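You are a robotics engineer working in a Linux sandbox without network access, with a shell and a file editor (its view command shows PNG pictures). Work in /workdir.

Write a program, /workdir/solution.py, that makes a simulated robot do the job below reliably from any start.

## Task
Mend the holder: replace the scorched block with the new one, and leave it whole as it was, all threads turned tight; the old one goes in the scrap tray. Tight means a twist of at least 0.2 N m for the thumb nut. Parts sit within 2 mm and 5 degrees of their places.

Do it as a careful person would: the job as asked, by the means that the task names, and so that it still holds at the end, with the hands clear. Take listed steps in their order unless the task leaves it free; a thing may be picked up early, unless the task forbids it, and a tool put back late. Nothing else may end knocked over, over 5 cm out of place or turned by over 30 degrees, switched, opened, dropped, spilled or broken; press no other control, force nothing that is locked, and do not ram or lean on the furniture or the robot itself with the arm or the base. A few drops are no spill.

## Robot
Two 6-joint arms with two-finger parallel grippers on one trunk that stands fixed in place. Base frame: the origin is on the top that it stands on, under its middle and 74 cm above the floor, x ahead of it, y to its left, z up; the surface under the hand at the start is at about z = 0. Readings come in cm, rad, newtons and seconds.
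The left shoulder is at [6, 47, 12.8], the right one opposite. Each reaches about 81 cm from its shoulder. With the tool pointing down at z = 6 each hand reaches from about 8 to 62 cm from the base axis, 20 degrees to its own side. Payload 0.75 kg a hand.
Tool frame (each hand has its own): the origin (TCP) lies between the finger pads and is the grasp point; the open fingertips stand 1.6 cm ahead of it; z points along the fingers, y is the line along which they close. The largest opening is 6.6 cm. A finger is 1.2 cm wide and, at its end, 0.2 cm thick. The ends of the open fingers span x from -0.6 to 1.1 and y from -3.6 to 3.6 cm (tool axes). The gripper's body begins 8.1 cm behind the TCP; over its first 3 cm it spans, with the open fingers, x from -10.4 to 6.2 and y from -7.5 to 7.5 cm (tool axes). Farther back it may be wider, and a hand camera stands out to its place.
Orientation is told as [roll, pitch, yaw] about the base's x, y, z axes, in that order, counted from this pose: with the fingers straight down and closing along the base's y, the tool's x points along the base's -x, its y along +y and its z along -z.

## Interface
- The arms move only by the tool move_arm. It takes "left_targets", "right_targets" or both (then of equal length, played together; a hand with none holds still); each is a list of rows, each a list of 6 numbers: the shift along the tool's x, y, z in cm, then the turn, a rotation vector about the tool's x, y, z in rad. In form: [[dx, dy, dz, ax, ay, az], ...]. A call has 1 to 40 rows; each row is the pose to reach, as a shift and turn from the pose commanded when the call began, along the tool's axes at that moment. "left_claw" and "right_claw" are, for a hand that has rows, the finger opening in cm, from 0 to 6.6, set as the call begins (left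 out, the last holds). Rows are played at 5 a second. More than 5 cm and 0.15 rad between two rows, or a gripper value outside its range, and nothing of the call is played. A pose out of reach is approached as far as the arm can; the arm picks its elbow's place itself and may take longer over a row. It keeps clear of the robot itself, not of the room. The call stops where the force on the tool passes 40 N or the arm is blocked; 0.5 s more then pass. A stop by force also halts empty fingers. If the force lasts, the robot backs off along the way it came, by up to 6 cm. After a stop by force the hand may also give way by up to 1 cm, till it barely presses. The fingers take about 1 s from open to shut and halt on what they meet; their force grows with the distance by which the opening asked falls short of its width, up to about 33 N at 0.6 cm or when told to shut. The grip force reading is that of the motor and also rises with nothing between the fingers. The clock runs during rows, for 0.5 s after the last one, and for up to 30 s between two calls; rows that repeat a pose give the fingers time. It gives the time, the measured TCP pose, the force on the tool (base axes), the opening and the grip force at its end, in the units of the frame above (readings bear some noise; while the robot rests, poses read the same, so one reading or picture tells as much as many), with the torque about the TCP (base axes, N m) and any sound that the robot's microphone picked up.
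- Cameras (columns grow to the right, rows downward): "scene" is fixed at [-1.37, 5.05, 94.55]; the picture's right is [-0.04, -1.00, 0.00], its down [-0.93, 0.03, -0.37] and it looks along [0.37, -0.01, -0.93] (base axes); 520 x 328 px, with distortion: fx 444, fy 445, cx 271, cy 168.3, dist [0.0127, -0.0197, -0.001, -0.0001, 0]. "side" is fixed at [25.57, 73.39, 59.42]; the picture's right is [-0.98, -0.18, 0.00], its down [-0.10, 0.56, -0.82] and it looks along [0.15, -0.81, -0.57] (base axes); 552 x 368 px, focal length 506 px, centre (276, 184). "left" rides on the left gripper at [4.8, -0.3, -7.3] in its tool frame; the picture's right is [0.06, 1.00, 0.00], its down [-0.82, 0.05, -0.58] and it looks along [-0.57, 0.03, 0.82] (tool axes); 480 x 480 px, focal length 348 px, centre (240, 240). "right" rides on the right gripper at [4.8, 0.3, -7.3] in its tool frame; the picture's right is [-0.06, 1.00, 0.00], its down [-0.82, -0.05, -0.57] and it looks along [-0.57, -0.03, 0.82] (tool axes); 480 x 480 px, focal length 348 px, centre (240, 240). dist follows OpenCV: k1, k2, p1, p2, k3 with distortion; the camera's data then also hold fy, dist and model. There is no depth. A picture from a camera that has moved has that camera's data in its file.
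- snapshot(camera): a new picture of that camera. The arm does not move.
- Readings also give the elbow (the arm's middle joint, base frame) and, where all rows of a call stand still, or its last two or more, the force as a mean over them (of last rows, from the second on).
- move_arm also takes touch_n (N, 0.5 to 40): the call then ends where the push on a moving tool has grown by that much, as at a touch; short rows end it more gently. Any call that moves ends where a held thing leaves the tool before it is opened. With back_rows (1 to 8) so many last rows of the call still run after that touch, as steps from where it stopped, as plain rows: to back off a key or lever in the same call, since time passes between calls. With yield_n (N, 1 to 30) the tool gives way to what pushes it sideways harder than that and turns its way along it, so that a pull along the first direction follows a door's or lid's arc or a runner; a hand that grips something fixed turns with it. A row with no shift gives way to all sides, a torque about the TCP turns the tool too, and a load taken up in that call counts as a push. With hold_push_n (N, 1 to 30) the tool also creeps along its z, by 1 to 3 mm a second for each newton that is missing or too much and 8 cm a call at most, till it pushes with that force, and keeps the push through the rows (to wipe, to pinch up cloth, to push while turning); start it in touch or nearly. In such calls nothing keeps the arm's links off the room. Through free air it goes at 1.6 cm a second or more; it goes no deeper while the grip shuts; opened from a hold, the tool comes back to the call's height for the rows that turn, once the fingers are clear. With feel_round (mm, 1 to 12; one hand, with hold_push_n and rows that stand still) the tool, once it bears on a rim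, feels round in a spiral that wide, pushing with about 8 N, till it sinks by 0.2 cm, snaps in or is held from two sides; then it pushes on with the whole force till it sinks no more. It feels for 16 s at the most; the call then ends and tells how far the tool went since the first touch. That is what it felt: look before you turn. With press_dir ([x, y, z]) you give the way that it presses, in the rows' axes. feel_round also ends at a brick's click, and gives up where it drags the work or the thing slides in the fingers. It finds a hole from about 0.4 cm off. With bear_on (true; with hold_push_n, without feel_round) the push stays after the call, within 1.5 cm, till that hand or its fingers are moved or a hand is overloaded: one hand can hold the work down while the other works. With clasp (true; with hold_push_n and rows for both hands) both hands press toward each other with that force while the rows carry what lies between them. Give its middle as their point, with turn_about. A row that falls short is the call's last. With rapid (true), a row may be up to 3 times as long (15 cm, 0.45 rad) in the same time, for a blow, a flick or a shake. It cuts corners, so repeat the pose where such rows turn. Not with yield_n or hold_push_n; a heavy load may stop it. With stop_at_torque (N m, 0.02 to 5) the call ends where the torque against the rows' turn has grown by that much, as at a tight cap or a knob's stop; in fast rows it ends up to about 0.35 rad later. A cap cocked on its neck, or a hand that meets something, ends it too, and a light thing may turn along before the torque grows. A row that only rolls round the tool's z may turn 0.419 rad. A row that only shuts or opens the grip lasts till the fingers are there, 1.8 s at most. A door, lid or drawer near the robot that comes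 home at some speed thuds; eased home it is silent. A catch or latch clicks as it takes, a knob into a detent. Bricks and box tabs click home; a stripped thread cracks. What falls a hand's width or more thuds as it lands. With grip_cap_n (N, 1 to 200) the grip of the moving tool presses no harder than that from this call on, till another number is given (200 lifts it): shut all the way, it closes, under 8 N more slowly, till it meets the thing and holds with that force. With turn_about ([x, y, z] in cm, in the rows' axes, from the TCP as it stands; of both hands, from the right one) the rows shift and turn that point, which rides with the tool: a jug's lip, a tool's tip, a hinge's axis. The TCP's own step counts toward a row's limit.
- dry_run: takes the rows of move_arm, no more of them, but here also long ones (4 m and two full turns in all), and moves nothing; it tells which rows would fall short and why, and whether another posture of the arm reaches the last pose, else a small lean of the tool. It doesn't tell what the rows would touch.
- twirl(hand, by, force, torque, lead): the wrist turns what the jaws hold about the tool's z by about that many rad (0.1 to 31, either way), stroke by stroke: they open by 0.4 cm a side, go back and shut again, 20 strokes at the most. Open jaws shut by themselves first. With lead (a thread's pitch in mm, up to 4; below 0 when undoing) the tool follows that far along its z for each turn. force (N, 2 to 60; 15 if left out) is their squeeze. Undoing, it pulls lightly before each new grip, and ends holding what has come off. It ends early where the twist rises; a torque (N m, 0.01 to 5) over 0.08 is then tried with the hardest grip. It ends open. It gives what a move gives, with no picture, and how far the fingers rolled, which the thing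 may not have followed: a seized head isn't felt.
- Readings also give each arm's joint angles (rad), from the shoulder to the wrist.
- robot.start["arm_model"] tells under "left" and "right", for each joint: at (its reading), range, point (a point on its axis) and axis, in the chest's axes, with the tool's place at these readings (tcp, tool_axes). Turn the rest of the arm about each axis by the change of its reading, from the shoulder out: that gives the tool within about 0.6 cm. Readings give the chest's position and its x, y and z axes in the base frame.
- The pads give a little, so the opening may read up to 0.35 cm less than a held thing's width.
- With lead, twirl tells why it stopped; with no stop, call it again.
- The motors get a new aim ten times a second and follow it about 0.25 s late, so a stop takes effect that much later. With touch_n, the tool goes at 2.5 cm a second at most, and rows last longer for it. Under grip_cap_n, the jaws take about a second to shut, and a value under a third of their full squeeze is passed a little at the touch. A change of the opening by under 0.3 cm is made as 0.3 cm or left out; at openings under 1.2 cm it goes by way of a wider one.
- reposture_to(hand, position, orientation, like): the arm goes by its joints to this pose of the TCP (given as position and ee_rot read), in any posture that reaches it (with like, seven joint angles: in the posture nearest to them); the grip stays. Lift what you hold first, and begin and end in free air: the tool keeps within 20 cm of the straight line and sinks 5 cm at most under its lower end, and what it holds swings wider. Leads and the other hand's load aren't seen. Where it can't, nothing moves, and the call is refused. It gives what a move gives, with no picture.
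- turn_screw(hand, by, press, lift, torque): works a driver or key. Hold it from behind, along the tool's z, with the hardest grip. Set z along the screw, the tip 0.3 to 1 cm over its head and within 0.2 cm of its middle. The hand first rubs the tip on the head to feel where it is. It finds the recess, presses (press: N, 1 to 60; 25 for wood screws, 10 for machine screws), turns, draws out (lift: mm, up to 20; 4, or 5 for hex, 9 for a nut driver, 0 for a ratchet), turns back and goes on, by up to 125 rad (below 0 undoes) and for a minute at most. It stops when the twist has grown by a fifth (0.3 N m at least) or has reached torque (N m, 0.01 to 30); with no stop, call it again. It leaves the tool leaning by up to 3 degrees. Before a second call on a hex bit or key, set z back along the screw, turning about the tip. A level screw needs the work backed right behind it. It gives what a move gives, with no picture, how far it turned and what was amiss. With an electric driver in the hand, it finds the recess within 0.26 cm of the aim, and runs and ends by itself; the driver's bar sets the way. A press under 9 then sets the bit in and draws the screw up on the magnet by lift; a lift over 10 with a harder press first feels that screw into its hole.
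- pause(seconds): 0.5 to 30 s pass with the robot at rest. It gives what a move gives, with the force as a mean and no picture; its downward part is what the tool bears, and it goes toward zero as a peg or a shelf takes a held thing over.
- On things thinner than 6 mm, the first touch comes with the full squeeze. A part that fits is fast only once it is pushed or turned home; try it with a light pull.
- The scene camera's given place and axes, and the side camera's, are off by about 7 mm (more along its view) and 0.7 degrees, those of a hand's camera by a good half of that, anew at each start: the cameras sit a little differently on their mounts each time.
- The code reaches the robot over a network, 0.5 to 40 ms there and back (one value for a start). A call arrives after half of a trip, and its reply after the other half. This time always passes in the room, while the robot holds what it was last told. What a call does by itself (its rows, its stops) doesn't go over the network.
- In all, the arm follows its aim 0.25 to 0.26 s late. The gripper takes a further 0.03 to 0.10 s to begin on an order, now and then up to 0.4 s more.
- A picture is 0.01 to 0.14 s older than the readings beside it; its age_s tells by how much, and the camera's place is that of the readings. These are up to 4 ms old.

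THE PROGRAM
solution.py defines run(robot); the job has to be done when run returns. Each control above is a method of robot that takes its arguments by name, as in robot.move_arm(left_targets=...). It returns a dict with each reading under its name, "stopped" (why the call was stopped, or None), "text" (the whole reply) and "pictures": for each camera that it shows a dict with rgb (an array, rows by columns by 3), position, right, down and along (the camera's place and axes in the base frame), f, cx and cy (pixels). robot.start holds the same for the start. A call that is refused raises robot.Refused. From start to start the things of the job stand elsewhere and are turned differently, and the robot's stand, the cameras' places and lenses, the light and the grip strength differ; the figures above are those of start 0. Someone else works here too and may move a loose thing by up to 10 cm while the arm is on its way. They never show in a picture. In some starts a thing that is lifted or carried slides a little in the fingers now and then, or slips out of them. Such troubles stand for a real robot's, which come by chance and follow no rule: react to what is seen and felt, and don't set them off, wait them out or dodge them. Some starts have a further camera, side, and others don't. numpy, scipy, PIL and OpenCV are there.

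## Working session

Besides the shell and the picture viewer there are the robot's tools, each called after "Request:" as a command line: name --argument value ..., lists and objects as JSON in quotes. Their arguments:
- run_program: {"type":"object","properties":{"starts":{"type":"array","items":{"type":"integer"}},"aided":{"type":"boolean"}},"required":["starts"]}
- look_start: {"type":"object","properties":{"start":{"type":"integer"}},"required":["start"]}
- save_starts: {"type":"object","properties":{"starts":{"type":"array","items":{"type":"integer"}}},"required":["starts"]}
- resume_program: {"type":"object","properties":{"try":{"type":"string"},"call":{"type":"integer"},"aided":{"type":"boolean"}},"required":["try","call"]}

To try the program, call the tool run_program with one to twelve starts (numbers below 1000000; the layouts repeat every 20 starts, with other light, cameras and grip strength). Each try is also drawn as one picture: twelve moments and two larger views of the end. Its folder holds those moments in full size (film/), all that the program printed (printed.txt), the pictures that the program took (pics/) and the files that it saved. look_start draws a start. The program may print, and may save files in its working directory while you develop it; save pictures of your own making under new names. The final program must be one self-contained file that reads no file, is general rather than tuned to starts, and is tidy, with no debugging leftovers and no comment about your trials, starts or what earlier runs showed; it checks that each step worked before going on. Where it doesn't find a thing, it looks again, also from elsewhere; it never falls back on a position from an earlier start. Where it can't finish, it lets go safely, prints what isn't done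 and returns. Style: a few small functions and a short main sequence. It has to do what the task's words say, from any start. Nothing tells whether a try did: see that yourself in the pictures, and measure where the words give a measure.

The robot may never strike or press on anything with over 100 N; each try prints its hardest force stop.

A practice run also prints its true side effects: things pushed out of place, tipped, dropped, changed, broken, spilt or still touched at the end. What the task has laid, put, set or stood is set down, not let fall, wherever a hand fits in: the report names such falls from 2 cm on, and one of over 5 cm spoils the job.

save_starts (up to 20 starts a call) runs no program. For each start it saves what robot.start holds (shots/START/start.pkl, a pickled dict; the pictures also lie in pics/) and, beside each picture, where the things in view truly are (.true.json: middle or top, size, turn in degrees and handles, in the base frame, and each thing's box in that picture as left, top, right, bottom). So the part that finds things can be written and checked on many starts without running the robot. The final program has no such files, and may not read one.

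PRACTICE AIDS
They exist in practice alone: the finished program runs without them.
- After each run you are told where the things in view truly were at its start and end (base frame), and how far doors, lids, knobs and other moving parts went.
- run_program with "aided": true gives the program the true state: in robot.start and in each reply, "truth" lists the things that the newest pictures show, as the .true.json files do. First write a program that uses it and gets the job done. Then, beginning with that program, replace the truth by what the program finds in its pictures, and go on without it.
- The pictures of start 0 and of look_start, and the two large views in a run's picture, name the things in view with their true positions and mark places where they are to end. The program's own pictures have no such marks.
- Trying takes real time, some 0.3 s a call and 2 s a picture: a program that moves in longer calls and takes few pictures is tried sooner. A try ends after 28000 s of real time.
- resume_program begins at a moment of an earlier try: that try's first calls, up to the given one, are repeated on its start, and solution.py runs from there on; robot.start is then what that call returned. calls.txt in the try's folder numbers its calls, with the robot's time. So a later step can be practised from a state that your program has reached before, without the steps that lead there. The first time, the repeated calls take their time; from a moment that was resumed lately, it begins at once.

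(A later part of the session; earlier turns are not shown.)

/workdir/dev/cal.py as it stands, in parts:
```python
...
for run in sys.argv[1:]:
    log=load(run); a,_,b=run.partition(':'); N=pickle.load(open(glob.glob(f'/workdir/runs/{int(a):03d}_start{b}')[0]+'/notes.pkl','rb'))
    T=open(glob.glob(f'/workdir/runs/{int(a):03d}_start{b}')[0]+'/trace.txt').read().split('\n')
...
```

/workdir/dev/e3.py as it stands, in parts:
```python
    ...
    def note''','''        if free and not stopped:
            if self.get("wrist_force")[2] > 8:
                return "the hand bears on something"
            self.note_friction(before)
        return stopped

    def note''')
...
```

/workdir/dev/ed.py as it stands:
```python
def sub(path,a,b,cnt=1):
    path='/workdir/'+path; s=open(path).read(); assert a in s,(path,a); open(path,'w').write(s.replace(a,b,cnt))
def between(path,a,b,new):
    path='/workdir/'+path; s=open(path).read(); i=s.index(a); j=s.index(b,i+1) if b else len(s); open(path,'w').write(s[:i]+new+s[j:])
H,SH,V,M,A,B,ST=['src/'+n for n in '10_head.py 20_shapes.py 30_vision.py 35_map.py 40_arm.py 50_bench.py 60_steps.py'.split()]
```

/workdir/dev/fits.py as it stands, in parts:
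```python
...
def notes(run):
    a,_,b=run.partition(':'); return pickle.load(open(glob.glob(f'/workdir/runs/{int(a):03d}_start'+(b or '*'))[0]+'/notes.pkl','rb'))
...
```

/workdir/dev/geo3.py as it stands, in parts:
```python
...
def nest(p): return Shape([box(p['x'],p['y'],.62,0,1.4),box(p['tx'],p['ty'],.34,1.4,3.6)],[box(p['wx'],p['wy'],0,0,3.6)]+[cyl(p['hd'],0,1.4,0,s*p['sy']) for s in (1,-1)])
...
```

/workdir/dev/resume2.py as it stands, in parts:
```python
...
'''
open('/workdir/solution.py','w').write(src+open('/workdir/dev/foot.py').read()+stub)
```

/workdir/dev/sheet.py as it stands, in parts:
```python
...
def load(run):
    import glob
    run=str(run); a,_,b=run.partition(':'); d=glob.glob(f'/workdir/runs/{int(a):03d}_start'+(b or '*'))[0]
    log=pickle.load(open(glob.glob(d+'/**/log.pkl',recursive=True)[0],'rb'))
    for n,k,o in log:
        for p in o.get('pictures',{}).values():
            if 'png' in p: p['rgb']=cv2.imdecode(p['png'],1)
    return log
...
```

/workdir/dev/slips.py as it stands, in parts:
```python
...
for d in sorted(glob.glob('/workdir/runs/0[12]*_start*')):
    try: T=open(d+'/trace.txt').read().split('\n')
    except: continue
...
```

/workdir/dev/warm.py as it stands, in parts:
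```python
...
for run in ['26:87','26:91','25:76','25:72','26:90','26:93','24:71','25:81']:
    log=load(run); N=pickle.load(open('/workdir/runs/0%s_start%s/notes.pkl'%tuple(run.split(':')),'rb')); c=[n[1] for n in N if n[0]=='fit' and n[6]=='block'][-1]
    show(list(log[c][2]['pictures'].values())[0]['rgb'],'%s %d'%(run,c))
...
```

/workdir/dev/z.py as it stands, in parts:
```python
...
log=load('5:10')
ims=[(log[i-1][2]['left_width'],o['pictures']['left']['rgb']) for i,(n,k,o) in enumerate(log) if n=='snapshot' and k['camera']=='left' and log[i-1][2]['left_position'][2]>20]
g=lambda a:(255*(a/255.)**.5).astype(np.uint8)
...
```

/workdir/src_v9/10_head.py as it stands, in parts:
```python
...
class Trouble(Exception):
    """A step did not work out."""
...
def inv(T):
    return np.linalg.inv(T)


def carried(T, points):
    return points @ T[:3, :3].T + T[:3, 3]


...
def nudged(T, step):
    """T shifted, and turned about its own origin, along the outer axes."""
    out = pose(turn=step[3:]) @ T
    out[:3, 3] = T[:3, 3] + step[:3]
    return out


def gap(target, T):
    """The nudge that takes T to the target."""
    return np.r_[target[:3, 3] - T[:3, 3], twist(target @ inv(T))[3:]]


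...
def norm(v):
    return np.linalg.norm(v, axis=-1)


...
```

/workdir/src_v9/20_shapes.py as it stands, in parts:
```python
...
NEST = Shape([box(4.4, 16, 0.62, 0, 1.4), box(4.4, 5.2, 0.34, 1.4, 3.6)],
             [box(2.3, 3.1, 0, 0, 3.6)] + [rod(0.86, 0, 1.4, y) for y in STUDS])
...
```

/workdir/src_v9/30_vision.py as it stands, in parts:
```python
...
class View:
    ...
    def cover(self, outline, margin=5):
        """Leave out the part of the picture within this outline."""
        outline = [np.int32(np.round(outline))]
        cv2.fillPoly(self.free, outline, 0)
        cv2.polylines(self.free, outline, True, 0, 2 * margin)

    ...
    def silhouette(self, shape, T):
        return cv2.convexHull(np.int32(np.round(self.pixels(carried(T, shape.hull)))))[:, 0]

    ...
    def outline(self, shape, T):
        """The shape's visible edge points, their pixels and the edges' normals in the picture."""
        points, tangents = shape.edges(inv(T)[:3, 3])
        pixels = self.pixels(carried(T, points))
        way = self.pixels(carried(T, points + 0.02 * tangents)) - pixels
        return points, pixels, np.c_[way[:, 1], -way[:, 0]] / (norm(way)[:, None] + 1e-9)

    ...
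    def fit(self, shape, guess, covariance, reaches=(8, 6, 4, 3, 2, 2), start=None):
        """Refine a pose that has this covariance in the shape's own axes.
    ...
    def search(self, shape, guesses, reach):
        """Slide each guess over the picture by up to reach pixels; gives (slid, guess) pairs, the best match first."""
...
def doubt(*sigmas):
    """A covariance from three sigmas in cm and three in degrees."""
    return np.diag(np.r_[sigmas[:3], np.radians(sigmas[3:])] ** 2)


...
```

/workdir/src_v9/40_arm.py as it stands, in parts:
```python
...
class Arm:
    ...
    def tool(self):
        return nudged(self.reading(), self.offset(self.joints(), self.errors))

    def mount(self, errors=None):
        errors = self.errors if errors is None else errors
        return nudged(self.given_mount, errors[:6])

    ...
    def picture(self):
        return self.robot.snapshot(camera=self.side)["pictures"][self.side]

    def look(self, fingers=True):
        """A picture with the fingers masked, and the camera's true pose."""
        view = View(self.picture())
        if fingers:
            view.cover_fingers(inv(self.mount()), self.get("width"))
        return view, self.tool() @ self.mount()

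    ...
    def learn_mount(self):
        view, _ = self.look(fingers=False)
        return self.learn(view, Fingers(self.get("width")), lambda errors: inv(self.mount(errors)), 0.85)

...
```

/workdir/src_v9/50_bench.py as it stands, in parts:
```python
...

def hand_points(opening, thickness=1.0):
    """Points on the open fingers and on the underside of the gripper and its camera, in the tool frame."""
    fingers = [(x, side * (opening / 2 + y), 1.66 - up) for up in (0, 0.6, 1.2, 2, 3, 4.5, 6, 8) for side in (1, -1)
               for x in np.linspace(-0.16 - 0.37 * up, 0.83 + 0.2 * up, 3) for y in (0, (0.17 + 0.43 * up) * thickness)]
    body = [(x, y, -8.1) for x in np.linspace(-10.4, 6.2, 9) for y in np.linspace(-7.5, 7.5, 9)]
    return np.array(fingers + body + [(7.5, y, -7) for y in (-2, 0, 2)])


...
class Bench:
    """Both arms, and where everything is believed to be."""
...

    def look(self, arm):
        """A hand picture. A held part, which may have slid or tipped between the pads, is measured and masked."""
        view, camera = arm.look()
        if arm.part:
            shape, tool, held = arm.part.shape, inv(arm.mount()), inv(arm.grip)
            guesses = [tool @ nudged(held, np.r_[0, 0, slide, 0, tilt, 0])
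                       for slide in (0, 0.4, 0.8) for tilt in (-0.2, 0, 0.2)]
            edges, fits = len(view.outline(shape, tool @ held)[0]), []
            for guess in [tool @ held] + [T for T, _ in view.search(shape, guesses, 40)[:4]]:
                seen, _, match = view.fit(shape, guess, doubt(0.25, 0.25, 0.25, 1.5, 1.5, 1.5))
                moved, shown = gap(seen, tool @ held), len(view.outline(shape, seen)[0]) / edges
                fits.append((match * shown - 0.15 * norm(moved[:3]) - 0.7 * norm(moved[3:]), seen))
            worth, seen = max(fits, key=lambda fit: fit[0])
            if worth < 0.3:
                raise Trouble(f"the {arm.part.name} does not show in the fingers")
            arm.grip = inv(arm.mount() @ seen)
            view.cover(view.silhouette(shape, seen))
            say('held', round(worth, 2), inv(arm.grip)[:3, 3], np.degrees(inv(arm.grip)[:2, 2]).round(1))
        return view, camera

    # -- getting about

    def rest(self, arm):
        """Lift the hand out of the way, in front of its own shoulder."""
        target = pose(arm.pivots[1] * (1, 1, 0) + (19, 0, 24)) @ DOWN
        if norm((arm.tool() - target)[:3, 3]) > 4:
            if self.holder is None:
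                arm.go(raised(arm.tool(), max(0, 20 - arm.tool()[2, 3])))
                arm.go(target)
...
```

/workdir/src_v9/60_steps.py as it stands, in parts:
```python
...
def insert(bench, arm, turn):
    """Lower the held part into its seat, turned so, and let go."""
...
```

Request:
run_program --starts '[121,122,123,124,125,126,127,128,129,130]'

```text
start 121: the program ran to its end; ended at 788 s after 491 calls; force stops 0; side effects: none; picture: runs/047_start121/film.png
truly, at the start (base frame, cm): block middle [31.6, 12.4, 1.7], turned -45.0 degrees; connector nest middle [24.5, 5.0, 4.2], turned -90.0 degrees; thumb nut middle [24.5, 11.4, 4.6], turned -90.0 degrees; thumb nut middle [24.5, -1.4, 4.6], turned -90.0 degrees; scorched block middle [24.5, 5.0, 3.1], turned -90.0 degrees; scrap tray top [32.9, -17.2, 0.4], turned -105.0 degrees; scrap tray middle [32.9, -17.2, 1.4], turned -105.0 degrees; test holder leaflet middle [56.0, -1.1, 13.3], turned -89.0 degrees
truly, at the end (base frame, cm): block middle [24.5, 5.0, 3.1], turned -90.0 degrees; connector nest middle [24.5, 5.0, 4.2], turned -90.0 degrees; thumb nut middle [24.5, 11.4, 4.6], turned 35.0 degrees; thumb nut middle [24.5, -1.4, 4.6], turned 177.0 degrees; scorched block middle [33.4, -17.0, 2.1], turned -104.0 degrees; scrap tray top [32.9, -17.2, 0.4], turned -105.0 degrees; parts bin middle [32.0, -52.0, 5.0], turned -92.0 degrees; parts bin middle [32.0, 61.0, 5.0], turned -88.0 degrees; scrap tray middle [32.9, -17.2, 1.4], turned -105.0 degrees; harness clip middle [58.9, -49.6, 1.2], turned -20.0 degrees; parts bin middle [61.0, -52.0, 5.0], turned -88.0 degrees; harness clip middle [61.1, -54.8, 1.2], turned 10.0 degrees
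The holder is mended.

start 122: the program ran to its end; ended at 763 s after 490 calls; force stops 0; side effects: none; picture: runs/047_start122/film.png
truly, at the start (base frame, cm): block middle [37.4, 5.9, 1.7], turned 168.0 degrees; connector nest middle [29.5, 5.0, 4.2], turned -90.0 degrees; thumb nut middle [29.5, 11.4, 4.6], turned -90.0 degrees; thumb nut middle [29.5, -1.4, 4.6], turned -90.0 degrees; scorched block middle [29.5, 5.0, 3.1], turned -90.0 degrees; scrap tray top [29.6, -13.3, 0.4], turned 176.0 degrees; scrap tray middle [29.6, -13.3, 1.4], turned 176.0 degrees; test holder leaflet middle [59.4, -1.1, 13.3], turned -104.0 degrees
truly, at the end (base frame, cm): block middle [29.5, 5.0, 3.1], turned 90.0 degrees; connector nest middle [29.5, 4.9, 4.2], turned -90.0 degrees; thumb nut middle [29.5, 11.4, 4.6], turned 28.0 degrees; thumb nut middle [29.5, -1.4, 4.6], turned 172.0 degrees; scorched block middle [30.0, -12.9, 2.1], turned 176.0 degrees; scrap tray top [29.6, -13.3, 0.4], turned 176.0 degrees; parts bin middle [37.0, -52.0, 5.0], turned -92.0 degrees; parts bin middle [37.0, 61.0, 5.0], turned -88.0 degrees; scrap tray middle [29.6, -13.3, 1.4], turned 176.0 degrees
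The holder is mended.

start 123: the program ran to its end; ended at 759 s after 503 calls; force stops 0; side effects: none; picture: runs/047_start123/film.png
truly, at the start (base frame, cm): block middle [39.1, 8.4, 1.7], turned -36.0 degrees; connector nest middle [29.5, 15.0, 4.2], turned -90.0 degrees; thumb nut middle [29.5, 21.4, 4.6], turned -90.0 degrees; thumb nut middle [29.5, 8.6, 4.6], turned -90.0 degrees; scorched block middle [29.5, 15.0, 3.1], turned -90.0 degrees; scrap tray top [25.3, -6.9, 0.4], turned -70.0 degrees; scrap tray middle [25.3, -6.9, 1.4], turned -70.0 degrees; test holder leaflet middle [59.1, 2.6, 13.3], turned -79.0 degrees; parts bin middle [37.0, -42.0, 5.0], turned -92.0 degrees
truly, at the end (base frame, cm): block middle [29.5, 15.0, 3.1], turned -90.0 degrees; connector nest middle [29.6, 15.0, 4.2], turned -90.0 degrees; thumb nut middle [29.5, 21.4, 4.6], turned 40.0 degrees; thumb nut middle [29.5, 8.6, 4.6], turned 39.0 degrees; scorched block middle [25.3, -6.6, 2.1], turned -69.0 degrees; scrap tray top [25.3, -6.9, 0.4], turned -70.0 degrees; parts bin middle [37.0, -42.0, 5.0], turned -92.0 degrees; parts bin middle [37.0, 71.0, 5.0], turned -88.0 degrees; harness clip middle [63.9, -39.6, 1.2], turned -20.0 degrees
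The holder is mended.

start 124: the program ran to its end; ended at 743 s after 479 calls; force stops 0; side effects: none; picture: runs/047_start124/film.png
truly, at the start (base frame, cm): block middle [40.7, 40.9, 1.7], turned 11.0 degrees; connector nest middle [29.5, 15.0, 4.2], turned -90.0 degrees; thumb nut middle [29.5, 21.4, 4.6], turned -90.0 degrees; thumb nut middle [29.5, 8.6, 4.6], turned -90.0 degrees; scorched block middle [29.5, 15.0, 3.1], turned -90.0 degrees; scrap tray top [34.7, -7.8, 0.4], turned -96.0 degrees; parts bin middle [37.0, -42.0, 5.0], turned -92.0 degrees; test holder leaflet middle [59.8, 19.1, 13.3], turned -107.0 degrees; harness clip middle [63.9, -39.6, 1.2], turned -20.0 degrees; harness clip middle [66.1, -44.8, 1.2], turned 10.0 degrees; parts bin middle [66.0, -42.0, 5.0], turned -88.0 degrees; parts bin middle [37.0, 71.0, 5.0], turned -88.0 degrees; harness clip middle [72.0, -41.8, 1.2], turned -82.0 degrees; scrap tray middle [34.7, -7.8, 1.4], turned -96.0 degrees
truly, at the end (base frame, cm): block middle [29.5, 15.0, 3.1], turned -90.0 degrees; connector nest middle [29.5, 15.0, 4.2], turned -90.0 degrees; thumb nut middle [29.5, 21.4, 4.6], turned 41.0 degrees; thumb nut middle [29.5, 8.6, 4.6], turned 0.0 degrees; scorched block middle [34.5, -7.9, 2.1], turned -96.0 degrees; scrap tray top [34.7, -7.8, 0.4], turned -96.0 degrees; parts bin middle [37.0, -42.0, 5.0], turned -92.0 degrees; parts bin middle [37.0, 71.0, 5.0], turned -88.0 degrees
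The holder is mended.

start 125: the program ran to its end; ended at 789 s after 499 calls; force stops 0; side effects: none; picture: runs/047_start125/film.png
truly, at the start (base frame, cm): block middle [36.8, 6.9, 1.7], turned 121.0 degrees; connector nest middle [24.5, 5.0, 4.2], turned -90.0 degrees; thumb nut middle [24.5, 11.4, 4.6], turned -90.0 degrees; thumb nut middle [24.5, -1.4, 4.6], turned -90.0 degrees; scorched block middle [24.5, 5.0, 3.1], turned -90.0 degrees; scrap tray top [33.8, -12.2, 0.4], turned -82.0 degrees; scrap tray middle [33.8, -12.2, 1.4], turned -82.0 degrees; test holder leaflet middle [58.0, 6.8, 13.3], turned -77.0 degrees
truly, at the end (base frame, cm): block middle [24.5, 5.0, 3.1], turned 90.0 degrees; connector nest middle [24.5, 4.9, 4.2], turned -90.0 degrees; thumb nut middle [24.5, 11.4, 4.6], turned 38.0 degrees; thumb nut middle [24.5, -1.4, 4.6], turned -176.0 degrees; scorched block middle [34.0, -12.1, 2.1], turned -82.0 degrees; scrap tray top [33.8, -12.2, 0.4], turned -82.0 degrees; parts bin middle [32.0, -52.0, 5.0], turned -92.0 degrees; parts bin middle [32.0, 61.0, 5.0], turned -88.0 degrees; harness clip middle [58.9, -49.6, 1.2], turned -20.0 degrees; parts bin middle [61.0, -52.0, 5.0], turned -88.0 degrees; scrap tray middle [33.8, -12.2, 1.4], turned -82.0 degrees; harness clip middle [61.1, -54.8, 1.2], turned 10.0 degrees
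The holder is mended.

start 126: the program ran to its end; ended at 803 s after 511 calls; force stops 0; side effects: none; picture: runs/047_start126/film.png
truly, at the start (base frame, cm): block middle [26.2, 17.0, 1.7], turned 169.0 degrees; connector nest middle [29.5, 5.0, 4.2], turned -90.0 degrees; thumb nut middle [29.5, 11.4, 4.6], turned -90.0 degrees; thumb nut middle [29.5, -1.4, 4.6], turned -90.0 degrees; scorched block middle [29.5, 5.0, 3.1], turned -90.0 degrees; scrap tray top [42.1, 6.0, 0.4], turned -106.0 degrees; scrap tray middle [42.1, 6.0, 1.4], turned -106.0 degrees; test holder leaflet middle [62.0, 0.1, 13.3], turned -93.0 degrees; parts bin middle [37.0, 61.0, 5.0], turned -88.0 degrees
truly, at the end (base frame, cm): block middle [29.5, 5.0, 3.1], turned 90.0 degrees; connector nest middle [29.4, 5.0, 4.2], turned -90.0 degrees; thumb nut middle [29.5, 11.4, 4.6], turned 41.0 degrees; thumb nut middle [29.5, -1.4, 4.6], turned 177.0 degrees; scorched block middle [42.3, 5.9, 2.1], turned -105.0 degrees; scrap tray top [42.1, 6.0, 0.4], turned -106.0 degrees; parts bin middle [37.0, -52.0, 5.0], turned -92.0 degrees; parts bin middle [37.0, 61.0, 5.0], turned -88.0 degrees; harness clip middle [63.9, -49.6, 1.2], turned -20.0 degrees
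The holder is mended.

start 127: the program ran to its end; ended at 805 s after 516 calls; force stops 0; side effects: none; picture: runs/047_start127/film.png
truly, at the start (base frame, cm): block middle [35.9, -10.7, 1.7], turned 126.0 degrees; connector nest middle [29.5, 0.0, 4.2], turned -90.0 degrees; thumb nut middle [29.5, 6.4, 4.6], turned -90.0 degrees; thumb nut middle [29.5, -6.4, 4.6], turned -90.0 degrees; scorched block middle [29.5, 0.0, 3.1], turned -90.0 degrees; scrap tray top [15.7, -13.1, 0.4], turned 40.0 degrees; test holder leaflet middle [58.8, 1.8, 13.3], turned -105.0 degrees; scrap tray middle [15.7, -13.1, 1.4], turned 40.0 degrees; parts bin middle [37.0, -57.0, 5.0], turned -92.0 degrees
truly, at the end (base frame, cm): block middle [29.5, 0.0, 3.1], turned 90.0 degrees; connector nest middle [29.5, 0.0, 4.2], turned -90.0 degrees; thumb nut middle [29.5, 6.4, 4.6], turned 40.0 degrees; thumb nut middle [29.5, -6.4, 4.6], turned 128.0 degrees; scorched block middle [14.8, -12.2, 2.1], turned -139.0 degrees; scrap tray top [15.7, -13.1, 0.4], turned 40.0 degrees; parts bin middle [37.0, 56.0, 5.0], turned -88.0 degrees; parts bin middle [37.0, -57.0, 5.0], turned -92.0 degrees; scrap tray middle [15.7, -13.1, 1.4], turned 40.0 degrees
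Trouble: something lies where the nest was to go
While setting down: the nest does not show in the fingers
While setting down: the nest does not show in the fingers
While setting down: the nest does not show in the fingers
The holder is mended.

start 128: the program ran to its end; ended at 805 s after 515 calls; force stops 0; side effects: none; picture: runs/047_start128/film.png
truly, at the start (base frame, cm): block middle [41.9, 16.9, 1.7], turned 93.0 degrees; connector nest middle [29.5, 10.0, 4.2], turned -90.0 degrees; thumb nut middle [29.5, 16.4, 4.6], turned -90.0 degrees; thumb nut middle [29.5, 3.6, 4.6], turned -90.0 degrees; scorched block middle [29.5, 10.0, 3.1], turned -90.0 degrees; scrap tray top [36.6, -11.1, 0.4], turned -85.0 degrees; scrap tray middle [36.6, -11.1, 1.4], turned -85.0 degrees; test holder leaflet middle [56.8, 17.0, 13.3], turned -88.0 degrees; parts bin middle [37.0, 66.0, 5.0], turned -88.0 degrees; wire coil middle [68.0, 67.0, 1.4], turned 79.0 degrees
truly, at the end (base frame, cm): block middle [29.5, 10.0, 3.1], turned 90.0 degrees; connector nest middle [29.5, 10.0, 4.2], turned -90.0 degrees; thumb nut middle [29.5, 16.4, 4.6], turned -11.0 degrees; thumb nut middle [29.5, 3.6, 4.6], turned 29.0 degrees; scorched block middle [35.6, -11.0, 2.1], turned -85.0 degrees; scrap tray top [36.6, -11.1, 0.4], turned -85.0 degrees; parts bin middle [37.0, -47.0, 5.0], turned -92.0 degrees; parts bin middle [37.0, 66.0, 5.0], turned -88.0 degrees; scrap tray middle [36.6, -11.1, 1.4], turned -85.0 degrees
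The holder is mended.

start 129: the program ran to its end; ended at 801 s after 520 calls; force stops 0; side effects: none; picture: runs/047_start129/film.png
truly, at the start (base frame, cm): block middle [24.0, 18.3, 1.7], turned 81.0 degrees; connector nest middle [29.5, 10.0, 4.2], turned -90.0 degrees; thumb nut middle [29.5, 16.4, 4.6], turned -90.0 degrees; thumb nut middle [29.5, 3.6, 4.6], turned -90.0 degrees; scorched block middle [29.5, 10.0, 3.1], turned -90.0 degrees; scrap tray top [24.4, -16.3, 0.4], turned -123.0 degrees; scrap tray middle [24.4, -16.3, 1.4], turned -123.0 degrees; test holder leaflet middle [59.3, 15.1, 13.3], turned -78.0 degrees; parts bin middle [37.0, -47.0, 5.0], turned -92.0 degrees
truly, at the end (base frame, cm): block middle [29.5, 10.0, 3.1], turned 90.0 degrees; connector nest middle [29.5, 9.9, 4.2], turned -90.0 degrees; thumb nut middle [29.5, 16.4, 4.6], turned 85.0 degrees; thumb nut middle [29.5, 3.6, 4.6], turned -5.0 degrees; scorched block middle [24.6, -16.4, 2.1], turned -123.0 degrees; scrap tray top [24.4, -16.3, 0.4], turned -123.0 degrees; parts bin middle [37.0, -47.0, 5.0], turned -92.0 degrees; parts bin middle [37.0, 66.0, 5.0], turned -88.0 degrees; scrap tray middle [24.4, -16.3, 1.4], turned -123.0 degrees; harness clip middle [63.9, -44.6, 1.2], turned -20.0 degrees
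The holder is mended.

start 130: the program ran to its end; ended at 817 s after 511 calls; force stops 0; side effects: none; picture: runs/047_start130/film.png
truly, at the start (base frame, cm): block middle [22.3, 12.2, 1.7], turned -73.0 degrees; connector nest middle [24.5, 0.0, 4.2], turned -90.0 degrees; thumb nut middle [24.5, 6.4, 4.6], turned -90.0 degrees; thumb nut middle [24.5, -6.4, 4.6], turned -90.0 degrees; scorched block middle [24.5, 0.0, 3.1], turned -90.0 degrees; scrap tray top [21.8, -26.9, 0.4], turned -77.0 degrees; test holder leaflet middle [55.9, 11.0, 13.3], turned -94.0 degrees; scrap tray middle [21.8, -26.9, 1.4], turned -77.0 degrees
truly, at the end (base frame, cm): block middle [24.5, 0.0, 3.1], turned -90.0 degrees; connector nest middle [24.5, 0.0, 4.2], turned -90.0 degrees; thumb nut middle [24.5, 6.4, 4.6], turned 43.0 degrees; thumb nut middle [24.5, -6.4, 4.6], turned 173.0 degrees; scorched block middle [20.8, -26.9, 2.1], turned -77.0 degrees; scrap tray top [21.8, -26.9, 0.4], turned -77.0 degrees; parts bin middle [32.0, 56.0, 5.0], turned -88.0 degrees; parts bin middle [32.0, -57.0, 5.0], turned -92.0 degrees; scrap tray middle [21.8, -26.9, 1.4], turned -77.0 degrees; harness clip middle [58.9, -54.6, 1.2], turned -20.0 degrees; parts bin middle [61.0, -57.0, 5.0], turned -88.0 degrees; harness clip middle [61.1, -59.8, 1.2], turned 10.0 degrees
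Trouble: the hand did not get where it was sent
While setting down: something lies where the nest was to go
While setting down: something lies where the nest was to go
While setting down: something lies where the nest was to go
The holder is mended.
```

```bash
cd /workdir; for s in 127 130; do echo $s; ls runs/047_start$s/pics/*.png | sed 's/.*\///;s/.png//' | tr '\n' ' ' | cut -c250-900; echo; done
```

```text
127
t 127_scene 129_left 131_left 192_left 196_left 205_scene 208_right 210_right 219_right 223_right 227_right 229_right 231_right 242_scene 243_scene 246_right 248_right 264_right 271_right 273_right 286_scene 287_scene 289_right 291_right 293_right 303_right 307_right 321_right 322_right 325_scene 327_left 331_right 333_right 340_right 344_right 363_right 364_right 367_scene 369_right 371_right 373_right 380_right 385_right 471_right 472_right 474_scene 476_left 478_left 480_left 486_left 491_left 557_left 558_left 560_scene 561_scene 

130
t 134_scene 136_left 138_left 203_left 207_left 216_scene 219_right 221_right 231_right 235_right 244_scene 247_right 249_right 257_right 262_right 264_right 273_scene 274_scene 277_left 280_left 282_left 292_left 296_left 309_left 310_left 312_scene 314_right 316_right 318_right 324_right 329_right 334_right 338_right 342_right 352_scene 354_right 357_right 359_right 365_right 370_right 380_right 381_right 387_scene 390_right 392_right 394_right 403_right 409_right 459_right 460_right 462_scene 465_left 467_left 469_left 476_left 481_left 550_left 551_left 553_scene 554_scene 
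```

```bash
cd /workdir && python3 - <<'E'
import cv2,numpy as np
rows=[]
for s,names in [(127,'210_right 219_right 223_right 227_right 229_right'),(127,'231_right 242_scene 325_scene 327_left 331_right'),(130,'312_scene 318_right 324_right 329_right 334_right'),(130,'338_right 342_right 352_scene 354_right 365_right')]:
    ims=[]
    for n in names.split():
        im=cv2.imread(f'runs/047_start{s}/pics/{n}.png')
        if 'scene' in n: im=im[30:290,120:380]
        im=cv2.resize(im,(300,300),interpolation=cv2.INTER_AREA)
        cv2.putText(im,f'{s} {n}',(5,16),0,0.5,(0,255,255),1); ims.append(im)
    rows.append(np.hstack(ims))
cv2.imwrite('view/a.png',np.vstack(rows))
E
```

```text
(no output)
```

View /workdir/view/a.png

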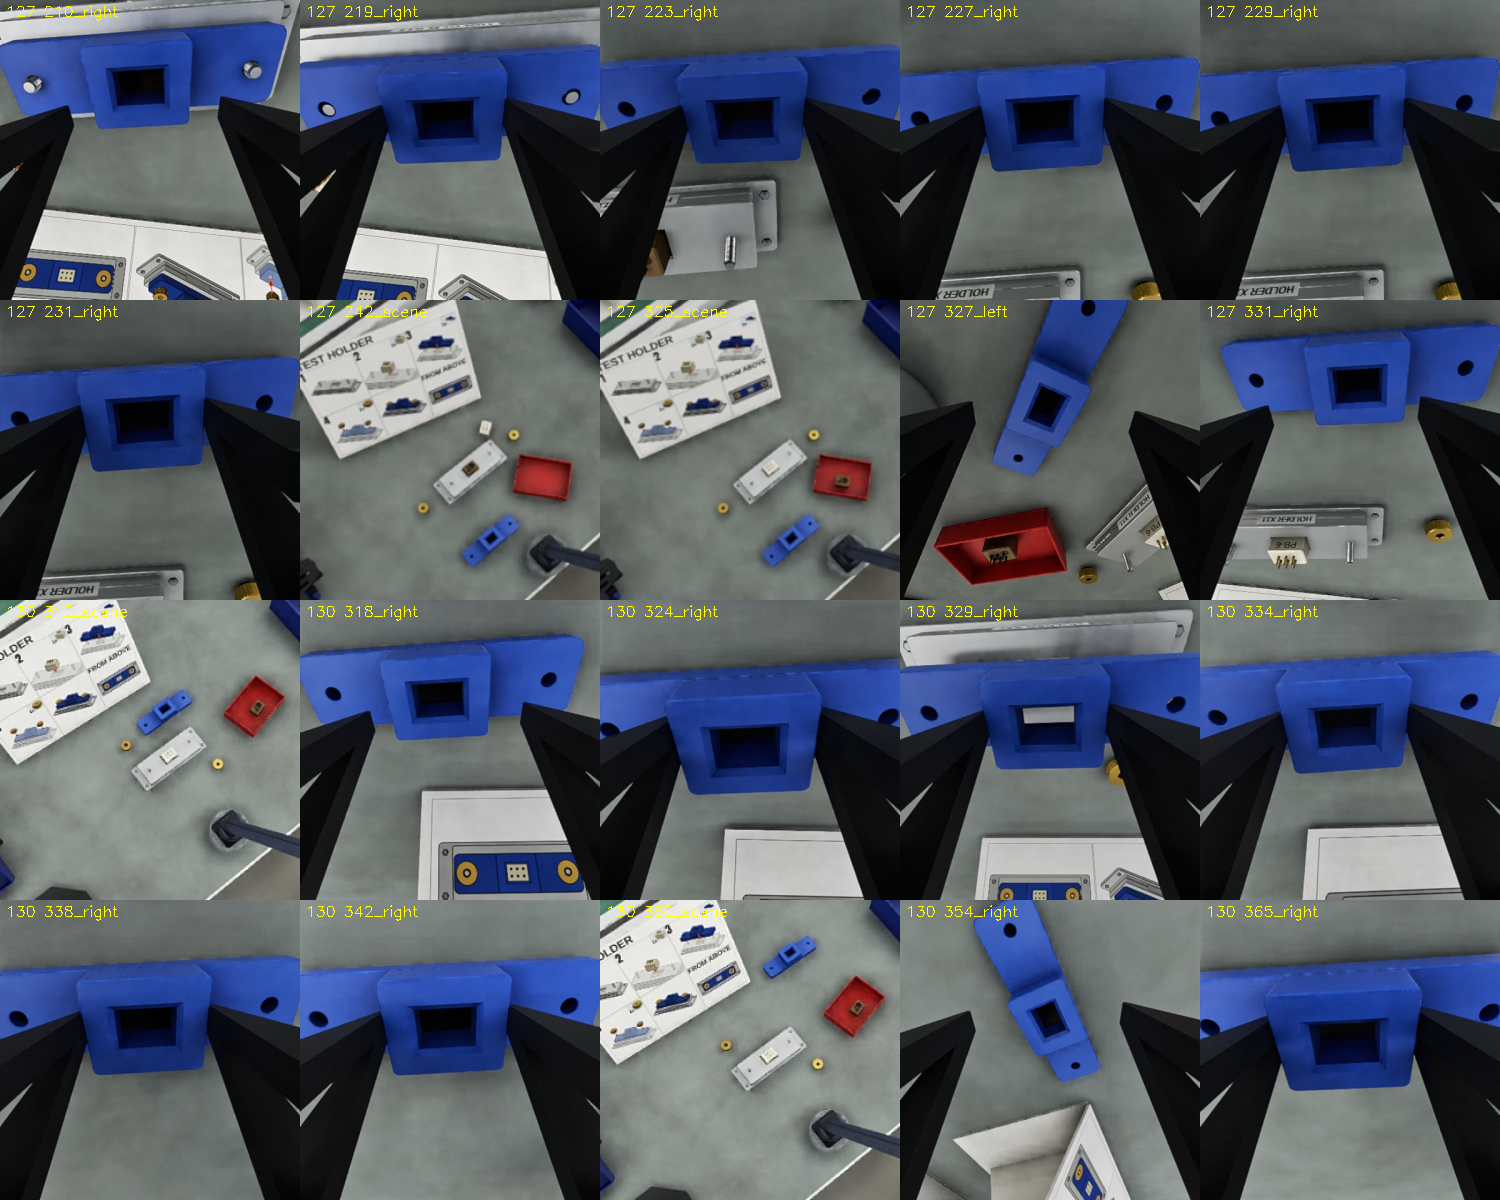

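Request:
save_starts --starts '[127,130]'

```text
shots/127: start.pkl, pics/000_scene.true.json, pics/000_right.true.json, pics/000_left.true.json, pics/000_side.true.json
shots/130: start.pkl, pics/000_scene.true.json, pics/000_right.true.json, pics/000_left.true.json, pics/000_side.true.json
```

```bash
cd /workdir && cat > tmp/held.py <<'E'
import sys,pickle,glob,json,cv2,numpy as np,types,time
np.set_printoptions(precision=2,suppress=True,linewidth=170)
src=''.join(open(f).read() for f in sorted(glob.glob('/workdir/src/[1-6]*.py')))
say=lambda *a:None
exec(src,globals())
def pic(run,n):
    f=f'/workdir/runs/{run}/pics/{n}'; p=json.load(open(f+'.json')); p['rgb']=cv2.imread(f+'.png')[...,::-1].copy(); return p
def setup(run,start,side):
    s0=pickle.load(open(f'/workdir/shots/{start}/start.pkl','rb'))
    robot=types.SimpleNamespace(start=s0); bench=Bench(robot); arm=bench.arms[side=='right']
    arm.reply=dict(s0); arm.reply[side+'_width']=6.59
    names=[f.split('/')[-1][:-4] for f in sorted(glob.glob(f'/workdir/runs/{run}/pics/*_{side}.png'))]
    for n in names[1],names[3]:
        arm.picture=lambda:pic(run,n); assert arm.learn_mount()
    return bench,arm
CASES=[('047_start127',127,'right','219 223 227 229'),('047_start130',130,'right','324 329 334 338'),('044_start116',116,'left','231')]
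if __name__=='__main__':
  ims=[]
  for run,start,side,ns in CASES:
    bench,arm=setup(run,start,side); arm.reply[side+'_width']=5.1
    arm.part=bench.nest; arm.grip=bench.nest.grips[0]
    for n in ns.split():
        arm.picture=lambda:pic(run,f'{n}_{side}')
        view,_=arm.look(); tool=inv(arm.mount()); out=[]
        for slide in np.arange(0,2.5,0.4):
            g=tool@nudged(inv(bench.nest.grips[0]),np.r_[0,0,slide,0,0,0])
            fits=[view.fit(NEST,T,doubt(0.25,0.25,0.25,1.5,1.5,1.5)) for T in [g,view.search(NEST,[g],40)[0][0]]]
            seen,_,m=max(fits,key=lambda f:f[2]); out.append((m,seen))
        m,seen=max(out,key=lambda f:f[0]); H=arm.mount()@seen
        t=time.process_time()
        try: bench.look(arm); r=inv(arm.grip)[:3,3]
        except Trouble as e: r='none'
        print(start,n,'scan',np.array([o[0] for o in out]),'best',H[:3,3],np.degrees(H[:2,2]),'| look',r,round(time.process_time()-t,1))
        im=view.rgb[...,::-1].copy()
        for S,c in (seen,(0,255,0)),(tool@inv(arm.grip),(0,0,255)):
            for p in view.outline(NEST,S)[1]: cv2.circle(im,tuple(np.int32(p)),1,c,-1)
        ims.append(cv2.resize(im[:330],(400,275)))
  ims+=[ims[0]*0]*(-len(ims)%3)
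  cv2.imwrite('/workdir/view/a.png',np.vstack([np.hstack(ims[k:k+3]) for k in range(0,len(ims),3)]))
E
sleep 5; python3 tmp/held.py
```

```text
127 219 scan [0.44 0.54 0.55 0.81 0.81 0.81 0.45] best [-0.06  0.03  4.88] [ 0.3  -0.46] | look [0.03 0.53 4.21] 0.6
127 223 scan [0.41 0.4  0.82 0.83 0.82 0.82 0.46] best [-0.06  0.03  4.87] [ 0.37 -0.52] | look [0.03 0.46 4.21] 0.6
127 227 scan [0.27 0.3  0.34 0.4  0.39 0.42 0.4 ] best [-0.74 -0.24  5.  ] [ 5.23 -0.14] | look [-0.68 -0.21  4.61] 0.6
127 229 scan [0.28 0.31 0.35 0.4  0.39 0.42 0.41] best [-0.74 -0.24  5.  ] [ 5.16 -0.15] | look [-0.67 -0.21  4.61] 0.6
130 324 scan [0.74 0.55 0.55 0.56 0.44 0.43 0.4 ] best [-0.14  0.    3.25] [0.31 0.07] | look [-0.14  0.    3.25] 0.6
130 329 scan [0.47 0.49 0.6  0.77 0.76 0.75 0.49] best [-0.15  0.11  4.84] [ 1.96 -1.86] | look [ 0.15 -0.57  3.28] 0.6
130 334 scan [0.41 0.42 0.79 0.79 0.79 0.54 0.52] best [-0.06 -0.18  4.63] [0.81 3.12] | look [ 0.19 -0.56  3.27] 0.5
130 338 scan [0.36 0.44 0.46 0.59 0.76 0.54 0.54] best [-0.24 -0.17  4.57] [4.4  2.89] | look [ 0.08 -0.6   3.07] 0.5
116 231 scan [0.44 0.42 0.42 0.88 0.87 0.87 0.87] best [0.11 0.   5.14] [ 0.21 -0.02] | look [ 0.43 -0.74  3.46] 0.5
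```

View /workdir/view/a.png

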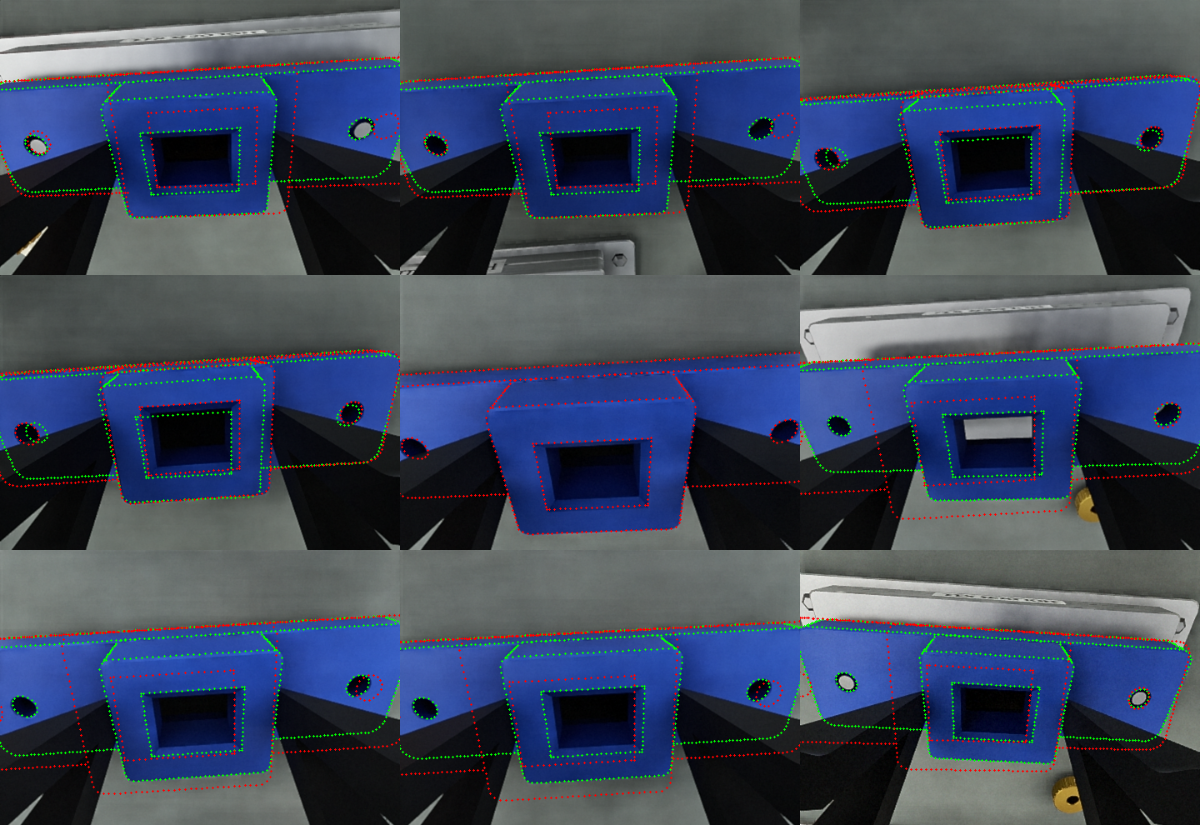

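```bash
cd /workdir && python3 - <<'E'
import sys; sys.path.insert(0,'dev')
from ed import *
between(B,'''    def look(self, arm):''','''    # -- getting about''','''    def look(self, arm):
        """A hand picture. A held part, which may have slid or tipped between the pads, is measured and masked."""
        view, camera = arm.look()
        if arm.part:
            shape, tool, held = arm.part.shape, inv(arm.mount()), inv(arm.grip)
            overlap = FINGERTIP - carried(held, shape.hull)[:, 2].min()
            guesses = [tool @ nudged(held, np.r_[0, 0, slide, 0, tilt, 0])
                       for slide in np.arange(-0.8, min(overlap, 2.1), 0.4) for tilt in (-0.3, -0.15, 0, 0.15, 0.3)]
            edges, fits = len(view.outline(shape, tool @ held)[0]), []
            for guess in [tool @ held] + [T for T, _ in view.search(shape, guesses, 50)[:6]]:
                seen, _, match = view.fit(shape, guess, doubt(0.25, 0.25, 0.25, 1.5, 1.5, 1.5))
                moved, shown = gap(arm.mount() @ seen, held), len(view.outline(shape, seen)[0]) / edges
                fits.append((match * shown - norm(moved[:3] * (0.15, 0.3, 0.12)) - 0.7 * norm(moved[3:]), seen))
            worth, seen = max(fits, key=lambda fit: fit[0])
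            if worth < 0.3:
                raise Trouble(f"the {arm.part.name} does not show in the fingers")
            arm.grip = inv(arm.mount() @ seen)
            view.cover(view.silhouette(shape, seen))
            say('held', round(worth, 2), inv(arm.grip)[:3, 3], np.degrees(inv(arm.grip)[:2, 2]).round(1))
        return view, camera

''')
sub(B,'''def hand_points(opening, thickness=1.0):''','''FINGERTIP = 1.66


def hand_points(opening, thickness=1.0):''')
sub(B,'''    fingers = [(x, side * (opening / 2 + y), 1.66 - up) for up in (0, 0.6, 1.2, 2, 3, 4.5, 6, 8) for side in (1, -1)
''','''    fingers = [(x, side * (opening / 2 + y), FINGERTIP - up)
               for up in (0, 0.6, 1.2, 2, 3, 4.5, 6, 8) for side in (1, -1)
''')
E
python3 tmp/held.py; ls -d runs/04[0-2]* runs/03[0-9]* | tr '\n' ' ' | sed 's/runs\///g' | cut -c1-1500; sed -n 1,25p dev/sheet.py | cut -c1-200
```

```text
127 219 scan [0.44 0.54 0.55 0.81 0.81 0.81 0.45] best [-0.06  0.03  4.88] [ 0.3  -0.46] | look [-0.06  0.03  4.88] 1.0
127 223 scan [0.41 0.4  0.82 0.83 0.82 0.82 0.46] best [-0.06  0.03  4.87] [ 0.37 -0.52] | look [-0.06  0.03  4.87] 0.9
127 227 scan [0.27 0.3  0.34 0.4  0.39 0.42 0.4 ] best [-0.74 -0.24  5.  ] [ 5.23 -0.14] | look none 0.9
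127 229 scan [0.28 0.31 0.35 0.4  0.39 0.42 0.41] best [-0.74 -0.24  5.  ] [ 5.16 -0.15] | look [-0.65  0.04  4.5 ] 0.9
130 324 scan [0.74 0.55 0.55 0.56 0.44 0.43 0.4 ] best [-0.14  0.    3.25] [0.31 0.07] | look [-0.14  0.    3.25] 1.1
130 329 scan [0.47 0.49 0.6  0.77 0.76 0.75 0.49] best [-0.15  0.11  4.84] [ 1.96 -1.86] | look [-0.16  0.11  4.84] 1.1
130 334 scan [0.41 0.42 0.79 0.79 0.79 0.54 0.52] best [-0.06 -0.18  4.63] [0.81 3.12] | look [-0.05 -0.07  4.61] 0.8
130 338 scan [0.36 0.44 0.46 0.59 0.76 0.54 0.54] best [-0.24 -0.17  4.57] [4.4  2.89] | look [-0.24 -0.17  4.57] 0.9
116 231 scan [0.44 0.42 0.42 0.88 0.87 0.87 0.87] best [0.11 0.   5.14] [ 0.21 -0.02] | look [0.11 0.   5.14] 1.1
030_start11 030_start15 030_start16 030_start4 030_start8 030_start9 031_start15 032_start16 033_start16 034_start11 035_start11 036_start11 037_start17 037_start19 037_start20 037_start21 037_start22 037_start23 037_start25 037_start27 038_start19 039_start19 040_start100 040_start101 040_start102 040_start103 040_start104 040_start105 040_start106 040_start107 040_start96 040_start97 040_start98 040_start99 041_start98 042_start208 042_start209 042_start210 042_start211 042_start212 042_start213 042_start214 042_start215 042_start218 042_start219 
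import sys,pickle,numpy as np,cv2
def sheet(ims,out,cols=4,labels=None,scale=1):
    h=max(i.shape[0] for i in ims); w=max(i.shape[1] for i in ims)
    rows=-(-len(ims)//cols); g=np.zeros((rows*h,cols*w,3),np.uint8)
    for k,i in enumerate(ims):
        i=np.ascontiguousarray(i).copy()
        if labels: cv2.putText(i,str(labels[k]),(4,i.shape[0]-8),0,0.6,(255,255,0),2)
        g[k//cols*h:k//cols*h+i.shape[0],k%cols*w:k%cols*w+i.shape[1]]=i
    if scale!=1: g=cv2.resize(g,None,fx=scale,fy=scale,interpolation=cv2.INTER_AREA if scale<1 else cv2.INTER_CUBIC)
    cv2.imwrite(out,g[...,::-1])
def load(run):
    import glob
    run=str(run); a,_,b=run.partition(':'); d=glob.glob(f'/workdir/runs/{int(a):03d}_start'+(b or '*'))[0]
    log=pickle.load(open(glob.glob(d+'/**/log.pkl',recursive=True)[0],'rb'))
    for n,k,o in log:
        for p in o.get('pictures',{}).values():
            if 'png' in p: p['rgb']=cv2.imdecode(p['png'],1)
    return log
if __name__=='__main__':
    log=load(sys.argv[1]); lo=int(sys.argv[2]) if len(sys.argv)>2 else 1; hi=int(sys.argv[3]) if len(sys.argv)>3 else 9999
    cols=int(sys.argv[4]) if len(sys.argv)>4 else 4; sc=float(sys.argv[5]) if len(sys.argv)>5 else 1
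    ims=[];lab=[]
    for i,(n,k,o) in enumerate(log):
        if lo<=i<=hi:
            for c,p in o.get('pictures',{}).items(): ims.append(p['rgb']); lab.append(f'{i} {c}')
```

```bash
cd /workdir && cat > tmp/held2.py <<'E'
import sys,pickle,glob,re,cv2,numpy as np,types
sys.path.insert(0,'/workdir/dev'); from sheet import load
np.set_printoptions(precision=2,suppress=True,linewidth=170)
def build(d):
    G={'say':lambda *a:G.__setitem__('last',a)}; exec(''.join(open(f).read() for f in sorted(glob.glob(f'/workdir/{d}/[1-6]*.py'))),G); return G
OLD,NEW=build('src_v9'),build('src')
ims=[]; total=0
for run in sys.argv[2:]:
    a,b=run.split(':'); d=f'/workdir/runs/{int(a):03d}_start{b}'
    log=load(run); notes=pickle.load(open(d+'/notes.pkl','rb')); s0=log[0][2]
    idx=[int(m.group(1)) for m in re.finditer(r'^\[(\d+)\] held',open(d+'/trace.txt').read(),re.M)]
    B=[G['Bench'](types.SimpleNamespace(start=s0)) for G in (OLD,NEW)]
    for side in 0,1:
        arm=B[0].arms[side]; snaps=[i for i,(n,k,o) in enumerate(log) if n=='snapshot' and k['camera']==arm.side]
        arm.reply=dict(s0); arm.reply[arm.side+'_width']=6.59
        for i in snaps[0],snaps[2]:
            arm.picture=lambda:log[i][2]['pictures'][arm.side]; arm.learn_mount()
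        B[1].arms[side].errors=arm.errors
    for i in idx:
        if log[i][0]!='snapshot': continue
        side=int(log[i][1]['camera']=='right'); note=next(n for n in notes if n[0]=='fit' and n[1]==i)
        reply=next(o for n,k,o in log[i::-1] if 'left_width' in o); res=[]
        for G,bench in zip((OLD,NEW),B):
            arm=bench.arms[side]; arm.reply=reply; arm.picture=lambda:log[i][2]['pictures'][arm.side]
            arm.part={'nut':bench.nuts[0],'nest':bench.nest,'block':bench.new}[note[6]]; arm.grip=np.linalg.inv(arm.mount()@note[5])
            try: view,_=bench.look(arm); res.append((G['last'][1],np.linalg.inv(arm.grip)))
            except G['Trouble']: res.append((0,arm.mount()@note[5]))
        total+=1; g=NEW['gap'](res[1][1],res[0][1])
        if np.linalg.norm(g[:3])>0.15 or np.linalg.norm(g[3:])>0.06:
            print(run,i,note[6],'old',res[0][0],'new',res[1][0],g[:3],np.degrees(g[3:]).round(),flush=True)
            im=view.rgb[...,::-1].copy()
            for (_,H),c in zip(res,[(0,0,255),(0,255,0)]):
                for p in view.outline(arm.part.shape,np.linalg.inv(arm.mount())@H)[1]: cv2.circle(im,tuple(np.int32(p)),1,c,-1)
            im=im[40:330,70:410].copy(); cv2.putText(im,f'{run} {i}',(5,16),0,0.5,(0,255,255),1); ims.append(im)
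print('total',total); pickle.dump(ims,open(f'/workdir/tmp/held_{sys.argv[1]}.pkl','wb'))
E
(OMP_NUM_THREADS=1 python3 tmp/held2.py a 40:{96..107} > tmp/ha.txt 2>&1 &) ; OMP_NUM_THREADS=1 timeout 560 python3 tmp/held2.py b 42:{208..215} > tmp/hb.txt 2>&1; cat tmp/ha.txt tmp/hb.txt
```

```text
40:98 343 nut old 1.38 new 1.45 [ 0.05  0.   -0.35] [  0. -11.   0.]
40:98 396 nut old 0.93 new 0.87 [0. 0. 0.] [ 0. -9. -0.]
40:98 426 nut old 1.37 new 1.37 [-0.1  -0.    0.65] [  1. -18.   0.]
40:98 430 nut old 0.64 new 0.67 [ 0.38  0.01 -1.01] [ 0.  0. -0.]
40:98 626 nut old 0.52 new 0.53 [-0.1  -0.35 -0.18] [ 2. -9.  2.]
40:98 777 nut old 0.69 new 0.46 [-0.47 -0.02  1.45] [ 0. -3. -0.]
42:211 429 nest old 0.39 new 0.59 [ 0.19 -0.14 -0.23] [ 0. -2.  0.]
total 176
```

```bash
cd /workdir && while pgrep -f held2.py >/dev/null; do sleep 3; done; cat tmp/ha.txt | tail -n +7; python3 - <<'E'
import pickle,cv2,numpy as np
ims=pickle.load(open('tmp/held_a.pkl','rb'))+pickle.load(open('tmp/held_b.pkl','rb'))
ims+=[ims[0]*0]*(-len(ims)%4)
cv2.imwrite('view/a.png',np.vstack([np.hstack(ims[k:k+4]) for k in range(0,len(ims),4)]))
E
```

```text
total 253
```

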